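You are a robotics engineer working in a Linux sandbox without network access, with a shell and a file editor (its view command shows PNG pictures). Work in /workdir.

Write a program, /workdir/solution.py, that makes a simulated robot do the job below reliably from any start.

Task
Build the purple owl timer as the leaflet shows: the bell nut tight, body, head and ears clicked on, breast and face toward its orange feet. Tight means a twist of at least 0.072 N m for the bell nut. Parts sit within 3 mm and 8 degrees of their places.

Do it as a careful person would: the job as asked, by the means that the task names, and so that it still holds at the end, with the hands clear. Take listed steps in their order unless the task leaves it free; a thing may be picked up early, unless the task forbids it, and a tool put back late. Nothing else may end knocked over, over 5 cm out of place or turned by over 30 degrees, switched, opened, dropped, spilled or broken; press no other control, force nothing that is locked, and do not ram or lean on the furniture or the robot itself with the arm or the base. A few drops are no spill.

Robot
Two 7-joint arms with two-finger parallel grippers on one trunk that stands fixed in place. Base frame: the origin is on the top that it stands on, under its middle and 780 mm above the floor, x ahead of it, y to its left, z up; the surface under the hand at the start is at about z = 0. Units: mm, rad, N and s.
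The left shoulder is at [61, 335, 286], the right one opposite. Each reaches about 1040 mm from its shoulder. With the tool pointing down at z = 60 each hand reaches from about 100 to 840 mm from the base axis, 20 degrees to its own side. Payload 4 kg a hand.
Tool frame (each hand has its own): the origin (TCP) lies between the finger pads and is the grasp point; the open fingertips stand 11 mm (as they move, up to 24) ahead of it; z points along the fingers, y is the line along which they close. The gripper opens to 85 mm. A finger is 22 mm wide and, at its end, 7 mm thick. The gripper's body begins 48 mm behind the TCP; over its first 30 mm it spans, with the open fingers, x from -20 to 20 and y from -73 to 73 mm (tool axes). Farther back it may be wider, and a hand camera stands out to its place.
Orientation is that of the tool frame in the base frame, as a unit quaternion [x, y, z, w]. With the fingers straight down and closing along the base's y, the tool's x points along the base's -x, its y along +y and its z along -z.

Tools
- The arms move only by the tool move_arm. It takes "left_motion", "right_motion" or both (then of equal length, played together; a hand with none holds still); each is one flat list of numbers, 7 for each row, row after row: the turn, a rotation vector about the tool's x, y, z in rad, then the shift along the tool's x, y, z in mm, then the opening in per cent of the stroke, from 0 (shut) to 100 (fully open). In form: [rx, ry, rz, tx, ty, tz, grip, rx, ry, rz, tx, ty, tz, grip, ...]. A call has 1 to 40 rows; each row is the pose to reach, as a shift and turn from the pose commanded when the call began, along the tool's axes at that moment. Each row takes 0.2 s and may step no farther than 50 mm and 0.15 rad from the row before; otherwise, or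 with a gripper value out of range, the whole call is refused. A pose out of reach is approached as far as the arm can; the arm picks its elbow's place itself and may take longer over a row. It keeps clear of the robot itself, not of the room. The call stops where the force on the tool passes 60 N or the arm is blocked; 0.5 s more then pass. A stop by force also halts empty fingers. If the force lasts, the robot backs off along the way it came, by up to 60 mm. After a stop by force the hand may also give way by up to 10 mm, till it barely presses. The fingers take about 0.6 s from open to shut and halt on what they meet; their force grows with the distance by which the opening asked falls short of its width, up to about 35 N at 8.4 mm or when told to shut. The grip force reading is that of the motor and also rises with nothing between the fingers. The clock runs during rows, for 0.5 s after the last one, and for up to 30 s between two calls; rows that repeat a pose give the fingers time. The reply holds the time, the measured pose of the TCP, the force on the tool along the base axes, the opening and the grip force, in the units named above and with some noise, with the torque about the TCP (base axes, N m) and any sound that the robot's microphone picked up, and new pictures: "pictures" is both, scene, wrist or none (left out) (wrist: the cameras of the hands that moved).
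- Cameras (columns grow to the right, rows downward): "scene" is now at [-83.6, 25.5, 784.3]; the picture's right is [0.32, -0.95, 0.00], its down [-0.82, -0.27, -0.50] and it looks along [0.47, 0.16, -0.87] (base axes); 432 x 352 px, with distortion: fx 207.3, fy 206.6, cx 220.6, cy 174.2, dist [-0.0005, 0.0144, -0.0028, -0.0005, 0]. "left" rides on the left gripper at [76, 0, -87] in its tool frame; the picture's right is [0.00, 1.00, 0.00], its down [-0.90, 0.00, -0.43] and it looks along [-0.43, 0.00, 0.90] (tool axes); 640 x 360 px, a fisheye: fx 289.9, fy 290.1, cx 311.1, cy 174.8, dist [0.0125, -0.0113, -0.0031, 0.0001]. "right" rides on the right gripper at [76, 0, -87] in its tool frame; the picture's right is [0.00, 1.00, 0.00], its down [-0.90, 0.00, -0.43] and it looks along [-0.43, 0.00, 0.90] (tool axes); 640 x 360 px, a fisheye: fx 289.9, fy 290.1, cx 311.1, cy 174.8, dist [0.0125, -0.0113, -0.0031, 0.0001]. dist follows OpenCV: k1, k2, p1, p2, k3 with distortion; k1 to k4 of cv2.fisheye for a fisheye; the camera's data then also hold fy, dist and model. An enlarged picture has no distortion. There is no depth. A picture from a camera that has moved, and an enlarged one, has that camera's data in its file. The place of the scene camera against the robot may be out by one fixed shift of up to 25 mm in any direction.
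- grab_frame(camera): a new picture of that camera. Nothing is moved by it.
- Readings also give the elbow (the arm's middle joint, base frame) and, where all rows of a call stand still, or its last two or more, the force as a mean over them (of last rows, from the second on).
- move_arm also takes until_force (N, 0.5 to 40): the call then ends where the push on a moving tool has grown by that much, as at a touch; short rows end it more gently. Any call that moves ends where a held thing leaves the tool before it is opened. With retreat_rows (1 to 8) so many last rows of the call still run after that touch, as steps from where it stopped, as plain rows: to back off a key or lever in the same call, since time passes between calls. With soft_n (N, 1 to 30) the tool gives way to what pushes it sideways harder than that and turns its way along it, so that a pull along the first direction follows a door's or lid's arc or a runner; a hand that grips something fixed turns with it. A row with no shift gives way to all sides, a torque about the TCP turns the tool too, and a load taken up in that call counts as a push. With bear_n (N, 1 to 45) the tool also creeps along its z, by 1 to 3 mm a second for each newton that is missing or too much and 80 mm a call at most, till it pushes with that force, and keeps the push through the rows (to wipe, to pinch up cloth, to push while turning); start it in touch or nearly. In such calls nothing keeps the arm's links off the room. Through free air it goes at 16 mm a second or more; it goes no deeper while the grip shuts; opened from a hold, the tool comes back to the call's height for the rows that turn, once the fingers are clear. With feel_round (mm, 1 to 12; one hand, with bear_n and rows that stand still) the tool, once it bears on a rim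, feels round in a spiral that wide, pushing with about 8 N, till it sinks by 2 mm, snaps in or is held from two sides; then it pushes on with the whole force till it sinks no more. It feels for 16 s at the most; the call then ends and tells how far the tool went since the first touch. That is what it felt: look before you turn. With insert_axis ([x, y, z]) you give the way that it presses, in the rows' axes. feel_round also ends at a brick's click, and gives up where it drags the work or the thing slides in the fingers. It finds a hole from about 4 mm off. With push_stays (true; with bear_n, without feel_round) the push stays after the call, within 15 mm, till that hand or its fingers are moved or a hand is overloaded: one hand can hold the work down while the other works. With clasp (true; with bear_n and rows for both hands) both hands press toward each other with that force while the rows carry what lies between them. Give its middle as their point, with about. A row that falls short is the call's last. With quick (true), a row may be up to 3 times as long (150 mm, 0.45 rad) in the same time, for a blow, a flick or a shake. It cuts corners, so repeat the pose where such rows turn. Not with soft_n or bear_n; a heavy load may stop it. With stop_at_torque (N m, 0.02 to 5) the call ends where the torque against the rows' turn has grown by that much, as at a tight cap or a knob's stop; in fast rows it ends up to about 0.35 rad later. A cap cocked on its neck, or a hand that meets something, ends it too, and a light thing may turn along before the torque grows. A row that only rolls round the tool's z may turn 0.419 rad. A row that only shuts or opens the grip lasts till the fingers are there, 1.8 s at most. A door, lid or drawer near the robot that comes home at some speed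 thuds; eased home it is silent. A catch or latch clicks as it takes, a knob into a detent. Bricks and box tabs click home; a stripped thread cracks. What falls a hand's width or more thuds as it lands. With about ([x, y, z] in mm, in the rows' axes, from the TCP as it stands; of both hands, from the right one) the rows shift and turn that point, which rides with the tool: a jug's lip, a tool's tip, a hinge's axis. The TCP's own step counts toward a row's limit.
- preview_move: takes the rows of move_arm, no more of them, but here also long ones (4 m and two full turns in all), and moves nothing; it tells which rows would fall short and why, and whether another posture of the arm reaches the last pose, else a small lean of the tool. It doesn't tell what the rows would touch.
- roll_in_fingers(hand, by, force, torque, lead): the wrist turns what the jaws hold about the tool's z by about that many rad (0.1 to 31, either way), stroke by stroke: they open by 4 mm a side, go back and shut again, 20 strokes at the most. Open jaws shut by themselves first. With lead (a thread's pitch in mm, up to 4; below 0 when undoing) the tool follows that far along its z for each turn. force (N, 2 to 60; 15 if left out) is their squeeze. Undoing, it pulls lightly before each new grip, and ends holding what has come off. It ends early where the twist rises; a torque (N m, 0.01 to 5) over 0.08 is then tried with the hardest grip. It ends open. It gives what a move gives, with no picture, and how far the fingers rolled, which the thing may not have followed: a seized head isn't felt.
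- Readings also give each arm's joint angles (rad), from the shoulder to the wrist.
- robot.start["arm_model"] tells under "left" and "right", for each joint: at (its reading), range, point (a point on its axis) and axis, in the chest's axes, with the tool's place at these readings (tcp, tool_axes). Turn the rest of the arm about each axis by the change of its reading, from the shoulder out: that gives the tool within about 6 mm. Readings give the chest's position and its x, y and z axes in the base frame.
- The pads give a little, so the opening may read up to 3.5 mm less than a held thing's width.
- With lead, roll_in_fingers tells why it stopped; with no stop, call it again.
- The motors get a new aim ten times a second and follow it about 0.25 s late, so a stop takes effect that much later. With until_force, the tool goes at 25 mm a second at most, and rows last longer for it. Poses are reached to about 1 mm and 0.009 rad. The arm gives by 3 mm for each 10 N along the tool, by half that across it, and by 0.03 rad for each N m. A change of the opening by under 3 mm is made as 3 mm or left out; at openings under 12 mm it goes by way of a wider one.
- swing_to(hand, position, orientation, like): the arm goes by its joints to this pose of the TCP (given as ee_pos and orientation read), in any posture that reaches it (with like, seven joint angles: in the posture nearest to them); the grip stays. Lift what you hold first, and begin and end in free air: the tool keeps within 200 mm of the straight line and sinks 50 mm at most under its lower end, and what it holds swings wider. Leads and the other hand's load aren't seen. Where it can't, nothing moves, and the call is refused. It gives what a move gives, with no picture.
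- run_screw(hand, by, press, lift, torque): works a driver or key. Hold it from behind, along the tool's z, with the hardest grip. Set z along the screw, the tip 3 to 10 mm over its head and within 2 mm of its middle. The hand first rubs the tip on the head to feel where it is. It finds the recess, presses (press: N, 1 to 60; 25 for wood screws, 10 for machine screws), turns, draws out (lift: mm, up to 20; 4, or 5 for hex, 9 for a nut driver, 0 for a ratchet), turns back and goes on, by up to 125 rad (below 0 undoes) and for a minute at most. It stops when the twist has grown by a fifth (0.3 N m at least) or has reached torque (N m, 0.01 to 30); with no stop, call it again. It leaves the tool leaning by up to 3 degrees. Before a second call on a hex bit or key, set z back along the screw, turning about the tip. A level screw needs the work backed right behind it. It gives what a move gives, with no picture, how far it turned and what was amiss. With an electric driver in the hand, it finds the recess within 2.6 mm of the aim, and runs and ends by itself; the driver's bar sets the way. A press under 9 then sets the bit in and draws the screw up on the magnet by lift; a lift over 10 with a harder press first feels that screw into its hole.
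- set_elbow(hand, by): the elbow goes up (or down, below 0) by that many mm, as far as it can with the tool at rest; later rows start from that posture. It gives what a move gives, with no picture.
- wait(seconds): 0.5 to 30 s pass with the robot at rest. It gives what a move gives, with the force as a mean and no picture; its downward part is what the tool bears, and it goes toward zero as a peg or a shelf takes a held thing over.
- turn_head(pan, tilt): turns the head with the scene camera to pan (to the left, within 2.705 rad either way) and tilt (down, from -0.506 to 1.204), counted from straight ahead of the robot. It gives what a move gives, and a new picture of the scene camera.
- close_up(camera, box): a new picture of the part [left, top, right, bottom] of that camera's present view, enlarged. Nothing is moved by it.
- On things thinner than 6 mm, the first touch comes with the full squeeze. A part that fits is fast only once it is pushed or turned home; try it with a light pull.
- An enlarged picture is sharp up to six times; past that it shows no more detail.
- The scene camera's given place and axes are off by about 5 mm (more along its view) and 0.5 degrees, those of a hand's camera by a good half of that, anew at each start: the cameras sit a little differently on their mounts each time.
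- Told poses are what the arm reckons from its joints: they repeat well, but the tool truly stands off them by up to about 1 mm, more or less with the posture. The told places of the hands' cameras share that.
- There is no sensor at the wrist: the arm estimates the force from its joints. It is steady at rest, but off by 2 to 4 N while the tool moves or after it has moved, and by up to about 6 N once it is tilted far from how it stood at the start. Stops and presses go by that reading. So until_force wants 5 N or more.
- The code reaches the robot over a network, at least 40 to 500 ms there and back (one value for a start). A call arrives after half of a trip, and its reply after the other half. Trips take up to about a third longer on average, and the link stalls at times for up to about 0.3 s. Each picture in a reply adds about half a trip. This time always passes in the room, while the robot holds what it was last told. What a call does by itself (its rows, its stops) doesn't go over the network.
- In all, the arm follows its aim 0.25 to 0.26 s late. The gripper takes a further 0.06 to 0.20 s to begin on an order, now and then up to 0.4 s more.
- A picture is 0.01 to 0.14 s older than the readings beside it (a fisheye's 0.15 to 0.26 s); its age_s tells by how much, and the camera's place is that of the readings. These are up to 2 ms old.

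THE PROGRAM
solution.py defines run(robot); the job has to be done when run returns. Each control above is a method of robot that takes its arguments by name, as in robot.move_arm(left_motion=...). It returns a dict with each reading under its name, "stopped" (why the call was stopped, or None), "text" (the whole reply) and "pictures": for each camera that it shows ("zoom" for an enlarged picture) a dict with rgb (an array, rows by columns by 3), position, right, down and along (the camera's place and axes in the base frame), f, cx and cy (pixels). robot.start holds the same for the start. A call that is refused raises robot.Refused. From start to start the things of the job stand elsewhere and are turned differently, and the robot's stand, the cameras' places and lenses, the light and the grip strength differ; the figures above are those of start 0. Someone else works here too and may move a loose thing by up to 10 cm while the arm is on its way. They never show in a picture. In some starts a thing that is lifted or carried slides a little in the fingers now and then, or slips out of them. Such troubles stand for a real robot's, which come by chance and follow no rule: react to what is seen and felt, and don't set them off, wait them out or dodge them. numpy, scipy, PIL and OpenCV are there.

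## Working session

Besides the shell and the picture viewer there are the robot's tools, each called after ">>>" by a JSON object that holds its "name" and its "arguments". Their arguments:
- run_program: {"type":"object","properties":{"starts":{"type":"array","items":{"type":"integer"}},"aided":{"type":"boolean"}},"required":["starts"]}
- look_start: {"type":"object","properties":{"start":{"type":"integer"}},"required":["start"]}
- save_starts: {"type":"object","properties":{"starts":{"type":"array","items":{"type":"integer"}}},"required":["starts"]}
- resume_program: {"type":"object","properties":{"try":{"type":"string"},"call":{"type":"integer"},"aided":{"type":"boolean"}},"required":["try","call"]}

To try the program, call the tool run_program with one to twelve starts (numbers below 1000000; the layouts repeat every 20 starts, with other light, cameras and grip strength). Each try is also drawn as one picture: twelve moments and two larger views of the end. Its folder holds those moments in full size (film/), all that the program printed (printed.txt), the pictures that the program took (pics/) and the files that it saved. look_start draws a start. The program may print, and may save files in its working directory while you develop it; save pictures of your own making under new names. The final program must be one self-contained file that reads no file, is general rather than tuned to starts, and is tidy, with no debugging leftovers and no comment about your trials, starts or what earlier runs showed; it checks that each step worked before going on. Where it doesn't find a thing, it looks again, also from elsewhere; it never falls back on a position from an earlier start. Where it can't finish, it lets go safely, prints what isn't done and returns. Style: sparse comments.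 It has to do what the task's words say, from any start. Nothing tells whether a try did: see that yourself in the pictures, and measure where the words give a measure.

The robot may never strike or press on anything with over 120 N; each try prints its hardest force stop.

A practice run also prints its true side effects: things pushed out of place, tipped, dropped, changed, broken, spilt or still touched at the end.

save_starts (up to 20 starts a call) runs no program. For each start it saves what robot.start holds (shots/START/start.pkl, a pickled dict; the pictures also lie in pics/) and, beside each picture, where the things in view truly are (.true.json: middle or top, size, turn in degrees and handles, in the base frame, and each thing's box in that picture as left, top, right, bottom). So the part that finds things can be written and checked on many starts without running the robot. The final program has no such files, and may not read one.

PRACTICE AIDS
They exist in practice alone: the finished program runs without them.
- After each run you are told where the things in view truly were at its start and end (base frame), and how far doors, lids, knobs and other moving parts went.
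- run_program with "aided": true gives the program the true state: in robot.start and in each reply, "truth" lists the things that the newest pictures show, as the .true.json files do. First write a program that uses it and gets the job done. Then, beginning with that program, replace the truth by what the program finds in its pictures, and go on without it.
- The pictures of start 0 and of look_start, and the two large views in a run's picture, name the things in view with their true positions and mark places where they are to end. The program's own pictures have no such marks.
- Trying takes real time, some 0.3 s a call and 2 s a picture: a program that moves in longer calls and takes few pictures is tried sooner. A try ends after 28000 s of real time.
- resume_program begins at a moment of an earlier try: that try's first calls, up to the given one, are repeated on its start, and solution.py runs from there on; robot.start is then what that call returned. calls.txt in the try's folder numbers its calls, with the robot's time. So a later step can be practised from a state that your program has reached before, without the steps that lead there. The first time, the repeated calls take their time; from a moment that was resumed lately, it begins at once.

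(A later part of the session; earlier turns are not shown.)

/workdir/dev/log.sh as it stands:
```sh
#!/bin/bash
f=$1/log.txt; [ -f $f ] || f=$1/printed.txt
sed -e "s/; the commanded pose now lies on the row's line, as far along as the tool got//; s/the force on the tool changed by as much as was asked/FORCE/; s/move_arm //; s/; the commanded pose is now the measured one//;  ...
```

```bash
cd /workdir && cat src/e_bench.py src/f_find.py
```

```text
# ---------------------------------------------------------------- the board, and ways over it

WORK_AREA = (230, -80), (400, 430)
JIG, STRAY = 56, 100


class Option(NamedTuple):
    cost: float
    spot: np.ndarray
    index: int
    drop: float


class Plan(NamedTuple):
    cost: float
    hand: Hand
    grip: Grip
    index: int
    pick: np.ndarray
    put: np.ndarray
    drop: float


class Bench:
    """What is known of the board and the things on it. The field is the part of it that the kit spans."""

    def __init__(self):
        self.parts = leaflet()
        self.base = self.parts[0]
        self.fixtures = np.zeros((0, 3))
        self.board, self.field = 30.0, np.array(WORK_AREA, float)

    def others(self, part):
        return [p for p in self.parts if p is not part and p.pose is not None]

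    def obstacles(self, but):
        return np.concatenate([self.fixtures, *[p.cloud for p in self.others(but)]])

    def add_fixtures(self):
        """Notes the jig round the base and the wings' holders."""
        jig = Shape()
        for k, z in itertools.product((1, -1), (5, 11)):
            for x0, x1, y0, y1 in ((39, 46, 0, 8), (-8, 8, 39, 46), (-51, -34, 19, 26)):
                jig.line(*[(x, k * y, z) for x, y in ((x0, y0), (x1, y0), (x1, y1), (x0, y1), (x0, y0))])
        holder = Shape().line(*[(x, y, 12) for y in (-7, 0, 7) for x in (-11, 11)])
        self.fixtures = np.concatenate([apply(self.base.pose, jig.cloud),
                                        *[apply(p.pose, holder.cloud) for p in self.others(None) if p.flat]])

    def taken(self, part, T):
        """Whether part at T would lie where another part is."""
        middle, cloud = apply(T, part.middle), apply(T, part.shape.cloud)
        for other in self.others(part):
            apart = norm((apply(other.pose, other.middle) - middle)[:2])
            if other.fitted:
                upper = apply(inv(other.pose), cloud[cloud[:, 2] > middle[2]])
                if part.name == other.name and apart < 9 or other.shape.share_inside(upper) > 0.4:
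                    return True
            elif apart < 0.8 * other.radius or norm((other.cloud - middle)[:, :2], axis=1).min() < 4:
                return True
        return False

    def outside(self, points):
        return norm(points[..., :2] - np.clip(points[..., :2], *self.field), axis=-1)

    def overhang(self, points):
        """How far these points would have to rise to be safe from whatever may stand round the field."""
        unseen = np.minimum(20 * np.sqrt(np.maximum(self.outside(points) - 30, 0)), 240)
        return (self.board + unseen - points[:, 2]).max()

    def tiles(self, margin):
        """Places to look at, so as to cover the field and this much more."""
        xs, ys = (np.linspace(a - margin, b + margin, 2 + int((b - a + 2 * margin) / 200)) for a, b in self.field.T)
        return [np.array([x, y]) for k, x in enumerate(xs) for y in ys[::1 if k % 2 else -1]]

    def free_places(self, part):
        """The three barest places in the field."""
        points = self.obstacles(part)[::3, :2]
        grid = np.array(list(itertools.product(*[np.arange(a, b + 1, 10) for a, b in self.field.T])))
        room = np.array([min(norm(points - p, axis=1).min(), part.radius + 45) for p in grid])
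        room -= 0.12 * norm(grid - self.field.mean(0), axis=1)
        for _ in range(3):
            best = grid[np.argmax(room)]
            room[norm(grid - best, axis=1) < 60] = -np.inf
            yield np.r_[best, self.board]

    def heights(self, corner, held):
        """A map, in cells of 4 mm, of the heights to stay over. Someone may move a loose part at any time."""
        heights, points = np.full((600, 600), self.board + (0 if held else 62)), self.obstacles(held)
        np.maximum.at(heights, tuple(np.clip((points[:, :2] - corner) / 4, 0, 599).astype(int).T), points[:, 2])
        heights, (x, y) = ndimage.maximum_filter(heights, 5), np.ogrid[:600, :600]
        for part in self.parts:
            if part is not held and not part.fitted:
                a, b = (x, y) if part.pose is None else (part.pose[:2, 3] - corner) / 4
                within = (x - a) ** 2 + (y - b) ** 2 < ((STRAY + part.radius) / 4) ** 2
                heights = np.maximum(heights, within * (self.board + part.height - 5))
        return heights

    def route(self, start, end, opening, part=None, grasp=None):
        """The stops of a low way between two spots that passes over everything; part is in the hand."""
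        corner = np.minimum(start[:2], end[:2]) - 600
        heights, cloud = self.heights(corner, part), hand_cloud(round(opening))
        if part:
            cloud = np.vstack([cloud, apply(grasp, part.shape.cloud)])

        def need(spot):
            q = apply(tool_at(spot), cloud)
            rise = (heights[tuple(((q[:, :2] - corner) / 4).astype(int).T)] - q[:, 2]).max() + 9
            return spot[2] + (rise if part else max(rise, self.overhang(q)))

        def through(via):
            way = np.array([start, *path(start, [via, end], 16, 0.16)])
            needs = np.array([need(spot) for spot in way])
            needs = np.maximum([max(start[2], needs[0]), *needs[:-1]], [*needs[1:], max(end[2], needs[-1])]).clip(needs)
            way[:, 2] = np.minimum(np.maximum.accumulate(needs), np.maximum.accumulate(needs[::-1])[::-1])
            return way

        side = np.r_[np.cross(Z, unit((end - start)[:3] * (1, 1, 0))), 0, 0]
        vias = [(start + end) / 2 + d * side for d in ((0, 45, -45, 90, -90, 130, -130) if part else (0,))]
        ways = [through(via) for via in vias[:1] + [via for via in vias[1:] if self.outside(via) == 0]]
        way = min(ways, key=lambda w: (w[1:, 2] - self.board) @ norm(np.diff(w[:, :2], axis=0), axis=1))
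        bends = norm(np.diff(way, 2, axis=0), axis=1) > 0.01
        return [way[0], *way[1:-1][bends], way[-1], end]

    def site(self, part, T):
        """T, the level that part rests on there, and the points of what stands round it."""
        level, points = apply(T, part.shape.cloud)[:, 2].min(), self.obstacles(part)
        return T, level, points[(norm(points[:, :2] - T[:2, 3], axis=1) < 200) & (points[:, 2] > level - 3)]

    def options(self, site, grip, opening, drops):
        """The grip's spots that are open to a hand at this site."""
        T, level, points = site
        for index, spot in enumerate(grip.spots(T)):
            if abs(spot[4]) > STEEPEST:
                continue
            outer = apply(tool_at(spot), hand_cloud(round(grip.width)))
            cost, drop = min([(8 / (clearance(tool_at(above(spot, drop)), opening, points) + 0.01) + 0.2 * drop, drop)
                              for drop in drops if outer[:, 2].min() + drop > level - 0.5], default=(np.inf, 0))
            exposed = max(self.overhang(outer), 0) * (0.02 + 0.15 * (abs(spot[4]) > 0.45))
            cost += exposed + 2 * spot[4] ** 2 - 0.2 * drops[0]
            if cost < 14:
                yield Option(cost, above(spot, drop), index, drop)

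    def plans(self, part, targets, drops, hands, busy):
        """The ways to bring part to one of the targets, the best first."""
        plans, upright = [], lean_of(part.pose) < 0.2 and lean_of(targets[0]) < 0.2
        own, start, sites = part.cloud, self.site(part, part.pose), [self.site(part, T) for T in targets]
        for cost, grip in part.grips(targets[0]):
            picks = [pick for pick in self.options(start, grip, grip.width + 12, (0,))
                     if clearance(tool_at(pick.spot), grip.width + 8, own) > 0]
            puts = [put for site in sites if picks for put in self.options(site, grip, grip.width + 5, drops)]
            for hand in hands if puts else ():
                (a, starts), (b, ends) = hand.weigh(picks), hand.weigh(puts)
                turn = abs(ends[:, 3] - starts[:, 3:4])
                total = (a + 0.2 * abs(starts[:, 3] - hand.spot[3]))[:, None] + b + 0.3 * turn + (turn > 0.06)
                plans += [Plan(cost + total[i, j] + (hand is not busy), hand, grip, picks[i].index, starts[i], ends[j],
                               puts[j].drop) for i, j in zip(*np.nonzero(total < 20))
                          if part.round or not upright or picks[i].index == puts[j].index]
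        return sorted(plans, key=lambda plan: plan.cost)


# ---------------------------------------------------------------- finding things

PATIENCE = 3300  # seconds on the robot's clock


class Finder(Bench):
    def __init__(self, robot):
        super().__init__()
        self.robot, self.hands = robot, [Hand(robot, side) for side in ("left", "right")]
        self.hand, self.held, self.grasp = self.hands[0], None, None

    def travel(self, end, opening=None):
        hand = self.hand
        for _ in range(3):
            stops = self.route(hand.spot, end, max(hand.width, opening or 0), self.held, self.grasp)
            feel = stops[-2][2] > end[2] + 15
            arrived = hand.move(*stops[:len(stops) - feel], opening=opening, pace=22 if self.held else 45)
            if arrived and (not feel or hand.lower(end, 9, 5) < 3):
                return
            if arrived or hand.reply["stopped"] or norm(hand.reading("ft_force")) > 9:
                hand.move(above(hand.spot, 30), pace=15)
                raise Trouble(f"the {hand.side} hand met something on its way")
        raise Trouble(f"the {hand.side} arm fell short")

    def use(self, hand):
        """Parks the other arm and makes this one the working hand."""
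        if hand is not self.hand:
            self.hand.park()
        self.hand = hand

    def calibrate(self):
        for offset in ((-40, 0), (-40, 80), (-40, -70), (-10, 130), (-70, 40)):
            spot = self.hand.eased(np.r_[apply(self.base.pose, (*offset, 105)), yaw_of(self.base.pose) + np.pi, 0])
            if not self.hand.calibrated and self.hand.reaches(*self.route(self.hand.spot, spot, 85)):
                self.travel(spot, 60)
                self.hand.calibrate()

    def hover(self, point, turn=0.0, along=None, close=False):
        """Brings a hand to point, or as near as one gets safely; or aside of it, to look at it along a line."""
        if self.hand.reply["t"] > PATIENCE:
            raise TimeoutError("it takes too long")
        hands = sorted(self.hands, key=lambda hand: hand is not self.hand)
        for share, hand, rise in itertools.product((0, 0.2, 0.4, 0.6), hands, (0, 50, 100)):
            place = point + share * (np.array(PARKS[hand.side]) - point) * (1, 1, 0)
            spot = np.r_[place, hand.easy_yaw(place) + turn, 0]
            if along is not None:
                spot[3] += wrap(2 * (along - spot[3])) / 2
                spot[:3] = apply(tool_at(spot), 40 * X)
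            spot[2] += max(rise, self.overhang(apply(tool_at(spot), hand_cloud(85))))
            if hand.strain(spot) < 0.6:
                self.use(hand)
                if close:
                    self.calibrate()
                if hand.reaches(*self.route(hand.spot, spot, 85)):
                    return self.travel(spot, 85)
        raise Trouble("no hand gets near enough to look")

    def headroom(self, part):
        tops = [p.cloud[:, 2].max() for p in [part, *self.others(part)] if norm((p.pose - part.pose)[:2, 3]) < 110]
        return max(*tops, self.board + 50) + 40

    def tile(self, place, turn):
        self.hover(np.r_[place, self.board + 245], turn)
        return self.hand.look(np.r_[place, self.board], 130)

    def among(self, view, part):
        """The view, with the other parts in it as things that may hide part."""
        view.blockers[1:] = [(p.shape, p.pose) for p in self.others(part)
                             if norm(p.pose[:2, 3] - view.point[:2]) < 1.4 * view.radius + p.radius + p.height]
        return view

    def view(self, part, margin):
        return self.among(self.hand.look(apply(part.pose, part.middle), part.size + margin), part)

    def survey(self):
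        for hand in self.hands:
            hand.park()
        base = self.base
        for turn, places in [(0, self.tiles(0)), (1.2, self.tiles(80))]:
            self.board, self.field, base.pose = 30, np.array(WORK_AREA, float), None
            views = {self.tile(place, turn): self.hand for place in places}
            seen = [found for view in views for found in detect(view, base, self.board)]
            for score, base.pose in sorted(seen, key=score_of)[:-4:-1]:
                if score > 0.2 and self.inspect(base):
                    self.board = base.pose[2, 3]
                    for view, hand in views.items():
                        view.camera = view.tool @ hand.mount
                    return self.take_stock(views)
        raise Trouble("the base is nowhere to be seen")

    def take_stock(self, views):
        """Places the parts by the clearest matches on the board; large ones first, as bits of them resemble small ones."""
        wood = min(views, key=lambda view: norm(view.point - self.base.pose[:3, 3])).ground(self.base.pose, JIG + 12)
        for _, group in itertools.groupby(sorted(self.parts[1:], key=lambda p: -p.size), lambda p: max(p.size, 15)):
            group = list(group)
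            seen = [(score, T, kind.name) for kind in {p.name: p for p in group}.values() for view in views
                    for score, T in detect(self.among(view, kind), kind, self.board)
                    if score > DOUBTFUL and norm((T - self.base.pose)[:2, 3]) > JIG
                    and norm(view.ground(T, kind.radius + 10) - wood) < 0.13]
            for _, T, name in sorted(seen, key=score_of, reverse=True):
                for part in group:
                    if part.name == name and part.pose is None and not self.taken(part, T):
                        part.pose = T
        places = np.array([p.pose[:2, 3] for p in self.others(None)])
        self.field = np.array([places.min(0), places.max(0)])
        self.add_fixtures()

    def inspect(self, part, margin=25):
        """Takes part's pose from two close views. Returns how well they bear it out."""
        middle, views = apply(part.pose, part.middle), []
        for turn in (-0.7, 0.7):
            self.hover(np.r_[middle[:2], self.headroom(part)], turn, close=True)
            views.append(self.view(part, margin))
        score, T = recognise(views, part)
        if score < DOUBTFUL or not part.fitted and self.taken(part, T):
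            return 0.0
        foot = self.board if abs(T[2, 3] - self.board) < 2 and part is not self.base else T[2, 3]
        part.pose = pose((*T[:2, 3], foot), yaw_of(T) * Z) if lean_of(T) < 0.15 else T
        return score

    def leads(self, part):
        """Poses at which a lost part may be, each with the margin to look round it."""
        last = self.base.pose[:2, 3]
        if part.pose is not None:
            last = part.pose[:2, 3]
            yield part.pose, 25
        for turn, margin in ((0, 0), (1.2, 60)):
            followed = []
            for k, place in enumerate([last, *sorted(self.tiles(margin), key=lambda p: norm(p - last))]):
                part.pose = None
                view = self.among(self.tile(place, turn), part)
                seen = [(score + 0.1 * (lean == 0), T) for lean in part.leans
                        for score, T in detect(view, part, self.board, lean)
                        if score > DOUBTFUL and not self.taken(part, T) and self.outside(T[:3, 3]) < 120]
                for _, T in sorted(seen, key=score_of, reverse=True)[:4]:
                    if all(norm((T - other)[:2, 3]) > 10 + part.size for other in followed):
                        followed.append(T)
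                        yield T, 25
                if k == 0:
                    yield part.place, 45

    def find(self, part):
        """Follows the leads till one is clear, else takes the best. Returns whether there was any."""
        best = (0.0, None)
        for part.pose, margin in self.leads(part):
            best = max(best, (self.inspect(part, margin), part.pose), key=score_of)
            if best[0] > CLEAR:
                break
        part.pose = best[1]
        return part.pose is not None

    def find_owl(self):
        """Looks whether what is built so far has been shifted."""
        anchor = [part for part in self.parts if part.fitted and part.radius > 27][-1]
        before = anchor.pose
        score, seen, anchor.pose = self.inspect(anchor, 60), anchor.pose, before
        if score > CLEAR and lean_of(seen) < 0.1 and norm((seen - before)[:2, 3]) > 2:
            yaw = yaw_of(before) + wrap(2 * (yaw_of(seen) - yaw_of(before))) / 2
            self.shift(pose((*seen[:2, 3], before[2, 3]), yaw * Z) @ inv(before))

    def shift(self, change):
        self.fixtures = apply(change, self.fixtures)
        for part in self.parts:
            if part.fitted:
                part.pose = rigid(change @ part.pose)

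    def face(self, part):
        """Settles, from a slanting view of its front or back, which way a standing body or head faces."""
        self.hover(np.r_[part.pose[:2, 3], self.headroom(part)], along=yaw_of(part.pose), close=True)
        vote = faces_front(self.view(part, 10), part.shape, part.pose)
        if abs(vote) < 0.25:
            raise Trouble("its front can't be told from its back")
        part.pose = part.pose if vote > 0 else part.pose @ HALF_TURN

    def measure(self, part, shift):
        """Takes part's place from a close view, if it is there. What is fitted to it goes along."""
        view, turn = self.view(part, shift + 6), 0.12 * (not part.round or lean_of(part.pose) > 0.3)
        span, spread = (0, 0.01) if part.fitted else (turn, 3 * turn)
        seen, score = fit([view], part.shape, [part.pose], (shift, shift, 0, 0, 0, span), (9, 9, 0, 0, 0, spread),
                          step=1 if part.radius > 20 else 0.6)
        if score < DOUBTFUL:
            return False
        if part.fitted:
            self.shift(seen @ inv(part.pose))
        else:
            part.pose = seen
        return True
```

```bash
cd /workdir && cat src/g_job.py; cat dev/build.sh; cat dev/debug.py; cat dev/brief.sh
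```

```text
# ---------------------------------------------------------------- the job

class Job(Finder):
    def plan(self, part, targets, drops=(0,)):
        """The best way to one of the targets that an arm can follow, or None. Its hand becomes the working one."""
        plans = self.plans(part, targets, drops, self.hands, self.hand)
        for hand in dict.fromkeys(plan.hand for plan in plans):
            self.use(hand)
            self.calibrate()
            failed = []
            for plan in (plan for plan in plans if plan.hand is hand):
                angles = np.r_[plan.pick[3], plan.put[3], 3 * plan.pick[4]]
                if len(failed) < 25 and all(norm(angles - other) > 0.3 for other in failed):
                    carry = self.route(plan.pick, plan.put, plan.grip.width, part, inv(tool_at(plan.pick)) @ part.pose)
                    if hand.reaches(*self.route(hand.spot, plan.pick, 85), *carry):
                        return plan
                    failed.append(angles)
        return None

    def rise(self, part):
        """How far the hand has to go up to be clear of part."""
        return part.cloud[:, 2].max() - apply(self.hand.tool, hand_cloud(round(self.hand.width)))[:, 2].min()

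    def pick(self, part, plan):
        """Takes part. Returns False if it turns out to face another way than the plan supposed."""
        hand, grip = self.hand, plan.grip
        rise = part.cloud[:, 2].max() - apply(tool_at(plan.pick), hand_cloud(round(grip.width)))[:, 2].min()
        self.travel(above(plan.pick, rise + 22), grip.width + 14)
        if not self.measure(part, 12):
            raise Trouble("it is not where it was")
        spot = list(grip.spots(part.pose))[plan.index]
        spot[3] = plan.pick[3] + wrap(spot[3] - plan.pick[3])
        if abs(spot[3] - plan.pick[3]) > 0.5:
            return False
        hand.go(above(spot, rise + 8), rest=0)
        if hand.lower(spot, 9, 5) > 2.5:
            raise Trouble("the hand met something on its way down")
        if not -4.5 < hand.shut() - grip.width < 3:
            raise Trouble("the fingers missed it")
        self.held, self.grasp = part, inv(hand.tool) @ part.pose
        self.grasp[1, 3] -= apply(self.grasp, grip.height * Z)[1]
        return True

    def check_grasp(self):
        """Takes from a picture how the held part lies between the fingers."""
        part = self.held
        part.pose = self.hand.tool @ self.grasp
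        view = self.view(part, 8)
        seen, score = fit([view], part.shape, [view.tool @ self.grasp], (4, 0, 4, 0, 0.2, 0), (3, 0.4, 3, 0, 0.15, 0),
                          frame=view.tool @ pose(fingertip(view.width) * Z), step=0.6)
        if score > 0.4:
            self.grasp = inv(view.tool) @ seen

    def let_go(self, spare=5):
        hand, part = self.hand, self.held
        part.pose, self.held = hand.tool @ self.grasp, None
        hand.move(opening=max(hand.width + spare + 1, 13), rest=2)
        hand.move(above(hand.spot, self.rise(part) + 4), pace=8, rest=0)

    def set_down(self, spot):
        self.travel(above(spot, 14))
        self.hand.lower(above(spot, -2), 6)
        self.let_go(20)

    def stages(self, part, attempt):
        """Sets of poses to bring part to, the most helpful first, with the heights to let it go at."""
        yield [pose(turn=yaw_of(self.base.pose) * Z)], (0,)
        for lean in () if part.flat else (0.35, 0.6):  # from these it tips upright
            yield [part.resting(yaw, lean, 0) for yaw in across(0, 45, 90, 135)], (0,)
        if lean_of(part.pose) > 2:
            yield [part.resting(yaw, 1.7, 0) for yaw in across(0, 45, 90, 135)], (0, 4, 8)
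        yield [part.resting(2 * attempt, lean_of(part.pose), 0)], (0, 4)

    def rearrange(self, part, attempt):
        """Brings part to a bare place, and as near to standing as one move allows."""
        for (poses, drops), place in itertools.product(self.stages(part, attempt), self.free_places(part)):
            plan = self.plan(part, [pose(place) @ T for T in poses], drops)
            if plan:
                if self.pick(part, plan):
                    self.set_down(plan.put)
                    if self.inspect(part) == 0:
                        raise Trouble("it did not stay where it was put")
                return
        raise Trouble("no hand can take it")

    def aim(self, target, yaw):
        """The spot that has the held part at target; a round part is held at this yaw."""
        spot = spot_of(target @ inv(self.grasp), yaw)
        if self.held.round:
            spot[3] = yaw
        spot[:3] = 0
        spot[:3] = target[:3, 3] - apply(tool_at(spot), self.grasp[:3, 3])
        return spot

    def insert(self, part, plan, attempt):
        """Brings the held part down onto its seat, or as near to it as the plan lets it go. Returns that spot."""
        hand, points = self.hand, self.obstacles(part)
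        if part.flat and abs(wrap(yaw_of(part.place @ inv(self.grasp)) - plan.put[3])) > np.pi / 2:
            self.grasp = self.grasp @ HALF_TURN
        entry = points[norm(points[:, :2] - part.place[:2, 3], axis=1) < part.radius + 3, 2].max() - part.place[2, 3]
        yaw, tilt = plan.put[3:]
        ahead = np.clip(30 + part.radius / 3 - 100 * tilt, -30, 60) * np.array([np.cos(yaw), np.sin(yaw), 0, 0, 0])
        self.travel(above(plan.put, entry - plan.drop + 20) + ahead)
        part.pose = hand.tool @ self.grasp
        if not self.measure(part.parent, 3) and attempt < 2:
            raise Trouble(f"the {part.parent.name} is not where it was")
        self.travel(above(self.aim(part.place, yaw), entry + 8))
        if abs(plan.grip.angle) > 0.45:
            self.check_grasp()
        for dx, dy in ((0, 0), (1.3, 0), (-1.3, 0), (0, 1.3), (0, -1.3), (2.6, 0), (-2.6, 0)):
            spot = self.aim(pose(apply(pose(turn=yaw * Z), (dx, dy, 0))) @ part.place, yaw)
            hand.go(above(spot, hand.spot[2] - spot[2]), pace=5)
            left = hand.lower(above(spot, plan.drop - 2)) + plan.drop - 2
            if left < part.slack:
                return spot
            hand.go(above(hand.spot, 8), pace=5)
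        raise Trouble("it does not go on")

    def click(self, part, spot, clicks):
        hand = self.hand
        for force in (part.push, 40):
            if hand.clicks <= clicks:
                hand.move(above(spot, -16), pace=1.5, until_force=force)
                if hand.reading("ft_force")[2] > 10:
                    hand.move(above(hand.spot, 0.3 * (hand.reading("ft_force")[2] - 7)))
        if hand.clicks <= clicks:
            raise Trouble("it does not click")

    def screw(self, part, spot):
        hand, tight = self.hand, False
        for _ in range(8):
            if hand.width > part.top[0] + 3:
                hand.opening = hand.width
                hand.go(np.r_[spot[:2], spot[2] + 2.5, hand.spot[3:]], pace=3)
            by, torque = (0.6, 0.14) if tight else (16, 0.1)
            hand.reply = self.robot.roll_in_fingers(hand=hand.side, by=by, lead=1.0, torque=torque, force=25)
            hand.resync()
            stopped = "twist" in str(hand.reply["stopped"])
            if tight and stopped:
                return
            tight = stopped
        raise Trouble("it does not come tight")

    def sits(self, part):
        """Whether a close view shows part on its seat."""
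        part.pose = part.place
        self.measure(part.parent, 3)
        part.pose = part.place
        view = self.view(part, 14)
        seen, score = fit([view], part.shape, [part.pose], (1, 1, 12, 0, 0, 0),
                          (0.7, 0.7, 9, 0.01, 0.01, 0.05 * (not part.round)))
        return score > 0.3 and -5 < seen[2, 3] - part.place[2, 3] < 2.6

    def over_seat(self, part, height):
        error = inv(part.place) @ part.pose
        twisted = not part.round and abs(wrap(yaw_of(error))) > 0.1
        return norm(error[:2, 3]) < 2 and error[2, 3] < height and lean_of(error) < 0.1 and not twisted

    def assemble(self, part, attempt):
        fastened = part.push > 0 or part.threaded
        if part.flat and part.pose[:3, 0] @ part.place[:3, 0] < 0:
            part.pose = part.pose @ HALF_TURN
        if not fastened and self.over_seat(part, 2):
            part.pose, part.fitted = part.place, True
            return
        standing = lean_of(part.pose) < 0.3
        if standing and part.shape.pale is not None:
            self.face(part)
        plan = self.plan(part, [part.place], part.drops) if standing or part.flat else None
        if plan is None:
            return self.rearrange(part, attempt)
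        if not self.pick(part, plan):
            return
        clicks, there = self.hand.clicks, fastened and self.over_seat(part, part.slack)
        spot = self.aim(part.place, self.hand.spot[3]) if there else self.insert(part, plan, attempt)
        if part.threaded and not there and self.hand.tool[2, 3] < spot[2] + 2:
            self.grasp = self.grasp @ part.flip
            raise Trouble("it slides over the thread, so it is upside down")
        if part.push:
            self.click(part, spot, clicks)
        if part.threaded:
            self.screw(part, spot)
        self.let_go()
        if part.push and self.hand.clicks <= clicks:
            raise Trouble("it came off again")
        part.fitted = fastened
        self.travel(above(self.hand.spot, 22), 70)
        if not (self.sits(part) or fastened):
            raise Trouble("it is not on its seat")
        part.fitted = True

    def free_hand(self):
        """Sets down what the hand still holds, opens it and lifts it."""
        hand, part = self.hand, self.held
        for place in self.free_places(part) if part else ():
            if self.held and hand.opening == 0 and hand.width > 3:
                part.pose = hand.tool @ self.grasp
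                foot = np.r_[apply(part.pose, part.middle)[:2], part.cloud[:, 2].min()]
                with contextlib.suppress(Trouble):
                    self.set_down(hand.spot + np.r_[place - foot, 0, 0])
        if self.held:
            part.pose, self.held = hand.tool @ self.grasp, None
        hand.move(opening=max(hand.width + 6, 20), rest=2)
        hand.move(above(hand.spot, 40), pace=10, rest=0)
        hand.park()

    def fit_on(self, part):
        """Fits part, looking for it anew after any trouble. Returns whether it is on."""
        lost, troubles = part.pose is None or part.shape.pale is not None, collections.Counter()
        for attempt in range(14):
            try:
                if lost and troubles:
                    self.find_owl()
                if lost and not self.find(part):
                    print(f"The {part.name} is nowhere to be seen.")
                    break
                lost = False
                self.assemble(part, attempt)
            except (Trouble, self.robot.Refused) as trouble:
                print(f"Fitting the {part.name}: {trouble}.")
                self.free_hand()
                lost = True
                troubles[str(trouble)] += 1
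            if part.fitted or 4 in troubles.values():
                break
        return part.fitted


def run(robot):
    job = Job(robot)
    try:
        job.survey()
        for part in job.parts[1:]:
            if not job.fit_on(part):
                break
    except (Trouble, TimeoutError, robot.Refused) as trouble:
        print(f"Stopped: {trouble}.")
    finally:
        with contextlib.suppress(robot.Refused):
            job.free_hand()
    missing = [part.name for part in job.parts if not part.fitted]
    print("Not fitted: " + ", ".join(missing) if missing else "The owl timer is built.")
#!/bin/bash
# usage: build.sh final | truth | debug
cd /workdir
cat src/[a-z]_*.py > solution.py
if [ "$1" != final ]; then
  [ "$1" = truth ] && echo -e "\nTRUTH = True" >> solution.py || echo -e "\nTRUTH = False" >> solution.py
  cat dev/debug.py >> solution.py
  [ -n "$2" ] && cat "$2" >> solution.py
fi
python -c "import solution"


# ---- development only
import pickle, time, sys, traceback
np.set_printoptions(precision=2, suppress=True, linewidth=200)
_log, _print = open("log.txt", "w", buffering=1), print


def print(*a):
    _print(*a, file=_log)
    if sys._getframe(1).f_code.co_name in ("fit_on", "run") and "purpose" not in str(a[0]) and "RESULT" not in str(a[0]) or str(a[0]).startswith("!"):
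        _print(*a)


_fit, _n, _truth, _calls = fit, [0], [[]], [0]
NAMES = {"base": "timer base", "bridge": "gear bridge", "bell": "timer bell", "body": "owl body", "head": "owl head", "wing": "owl wing", "ear": "ear tuft"}


def show(T):
    return "None" if T is None else f"{T[:3, 3].round(1)} yaw {np.degrees(yaw_of(T)):.1f} lean {np.degrees(lean_of(T)):.1f}"


def truth(part):
    ts = [t for t in _truth[0] if t["name"] == NAMES.get(part.name, part.name)]
    if not ts or part.pose is None:
        return ""
    t = min(ts, key=lambda t: norm(np.array(t["centre"]) - apply(part.pose, part.middle)))
    return f"TRUE c {t['centre']} foot {t['foot_top_z'][0]} yaw {t['yaw'] + 90:.0f} tilt {t['tilt']}"


def overlay(view, shape, poses, text):
    img = np.ascontiguousarray(view.rgb[:, :, ::-1])
    for P, c in zip(poses, ((0, 0, 255), (0, 255, 0))):
        if P is not None:
            for u, v in view.project(apply(P, view.edges(shape, P)[0])):
                cv2.circle(img, (int(round(u * 4)), int(round(v * 4))), 4, c, -1, cv2.LINE_AA, 2)
    _n[0] += 1
    cv2.putText(img, text, (5, 630), 0, 0.8, (255, 255, 255), 2)
    cv2.imwrite(f"fit{_n[0]:03d}.jpg", img)
    return _n[0]


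def fit(views, shape, guesses, span, *a, **k):
    found, score = _fit(views, shape, guesses, span, *a, **k)
    who = sys._getframe(1).f_code.co_name
    if who not in ("detect", "confirm") and np.any(span):
        n = overlay(views[0], shape, (guesses[0] if len(guesses) == 1 else None, found), f"{who} {score:.2f}")
        print(f"      fit{n:03d} {who} {score:.2f} {show(found)}" + (f" moved {(found - guesses[0])[:3, 3].round(1)}" if len(guesses) == 1 else ""))
    return found, score


CAP = 900


class Spy:
    def __init__(self, robot):
        self.r, self.start, self.Refused = robot, robot.start, robot.Refused

    def __getattr__(self, name):
        def call(**k):
            _calls[0] += 1
            n = _calls[0]
            if n > CAP and name == "close_up":
                raise TimeoutError("call cap")
            r = getattr(self.r, name)(**k)
            if r.get("truth"):
                _truth[0] = r["truth"]
            if name == "close_up":
                pickle.dump(({a: b for a, b in r["pictures"]["zoom"].items() if a != "rgb"}, r.get("truth")), open(f"cam{n:03d}.pkl", "wb"))
            elif name == "preview_move":
                if "short" in r["text"]:
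                    print("   ", n, r["text"][:160].replace("\n", " "))
            else:
                side = "left" if "left_motion" in k or k.get("hand") == "left" else "right"
                extra = {a: b for a, b in r.items() if not a.startswith(("left", "right", "chest", "head", "stopped in")) and a not in ("pictures", "truth", "text", "t") and b}
                print("   ", n, name, f"t={r.get('t')}", side[0], r.get(side + "_ee_pos"), "F", r.get(side + "_ft_force"), "w", r.get(side + "_width"), extra or "", r["text"][r["text"].find("short") - 80:][:200].replace("\n", " ") if "short" in r["text"].replace("shortly", "") else "")
            return r
        return call


def logged(cls, name, after):
    inner = getattr(cls, name)

    def outer(self, *a, **k):
        t0 = time.process_time()
        out = inner(self, *a, **k)
        print(f"[{_calls[0]}] {name}", after(self, out, *a), f"({time.process_time() - t0:.1f}s)")
        return out
    setattr(cls, name, outer)


logged(Job, "plan", lambda s, p, part, *a: f"{part.name} " + ("NONE" if p is None else f"{p.cost:.1f} {p.hand.side} {p.pick} {p.put} {p.drop} {p.grip[:5]}"))
logged(Job, "measure", lambda s, ok, part, *a: f"{part.name} {ok} {show(part.pose)} {truth(part)}" + (held_note(s) if s.held else ""))
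logged(Job, "inspect", lambda s, ok, part, *a: f"{part.name} {ok:.2f} {show(part.pose)} {truth(part)}")
logged(Job, "find_owl", lambda s, o: show(s.base.pose))
logged(Job, "face", lambda s, ok, part: f"{part.name} {show(part.pose)} {truth(part)}")
logged(Job, "find", lambda s, ok, part: f"{part.name} {ok} {show(part.pose)} {truth(part)}")
logged(Job, "sits", lambda s, ok, part: f"{part.name} {ok} {truth(part)}")
def held_note(s):
    s.held.pose = s.hand.tool @ s.grasp
    if s.robot.start.get("truth"):
        s.robot.close_up(camera=s.hand.side, box=[250, 180, 370, 300])
    return f"\n[{_calls[0]}] in_hand {s.held.name} gain 0 off [] thinks {show(s.held.pose)} {truth(s.held)}"


logged(Job, "check_grasp", lambda s, o: held_note(s))
logged(Job, "pick", lambda s, o, *a: held_note(s) if o else "")
logged(Job, "insert", lambda s, spot, part, *a: f"{part.name} left {(s.hand.tool[:3, 3] - spot[:3]).round(1)}")
logged(Job, "take_stock", lambda s, o, v: "\n" + "\n".join(f"      {p.name} {show(p.pose)}" for p in s.parts))
logged(Hand, "calibrate", lambda s, o: f"{s.side} {s.calibrated} {(inv(s.told) @ s.mount)[:3, 3]} {np.degrees(turn_of(inv(s.told) @ s.mount))}")
_recognise, _ff = recognise, faces_front


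def faces_front(*a):
    v = _ff(*a)
    print(f"      vote {v:.2f}")
    return v


def recognise(views, part):
    score, T = _recognise(views, part)
    ns = [overlay(v, part.shape, (None, T), f"{part.name} {score:.2f}") for v in views]
    print(f"      fit{ns[0]:03d} inspect {score:.2f} {show(T)}")
    job = sys._getframe(1).f_locals["self"]
    pickle.dump(dict(views=[(dict(rgb=cv2.imencode(".png", w.rgb)[1], f=w.f, cx=w.centre[0], cy=w.centre[1]), w.camera, w.tool, w.width, w.point, w.radius) for w in views],
                     index=job.parts.index(part), poses=[p.pose for p in job.parts], fitted=[p.fitted for p in job.parts], board=job.board, field=job.field,
                     fixtures=job.fixtures, truth=_truth[0], result=(score, T)), open(f"insp{_calls[0]:03d}.pkl", "wb"))
    return score, T


_run = run


def run(robot):
    _run(Spy(robot))
    print("cpu", time.process_time())
#!/bin/bash
/workdir/dev/log.sh $1 | grep -v "^ *[0-9]* t=.*[0-9] *$" | grep -v "fit[0-9]* inspect" | grep -v swing_to
```

```bash
cd /workdir && dev/build.sh debug && nproc && uptime
```

```text
2
 11:21:12 up 16:03,  0 users,  load average: 0.30, 0.24, 1.04
```

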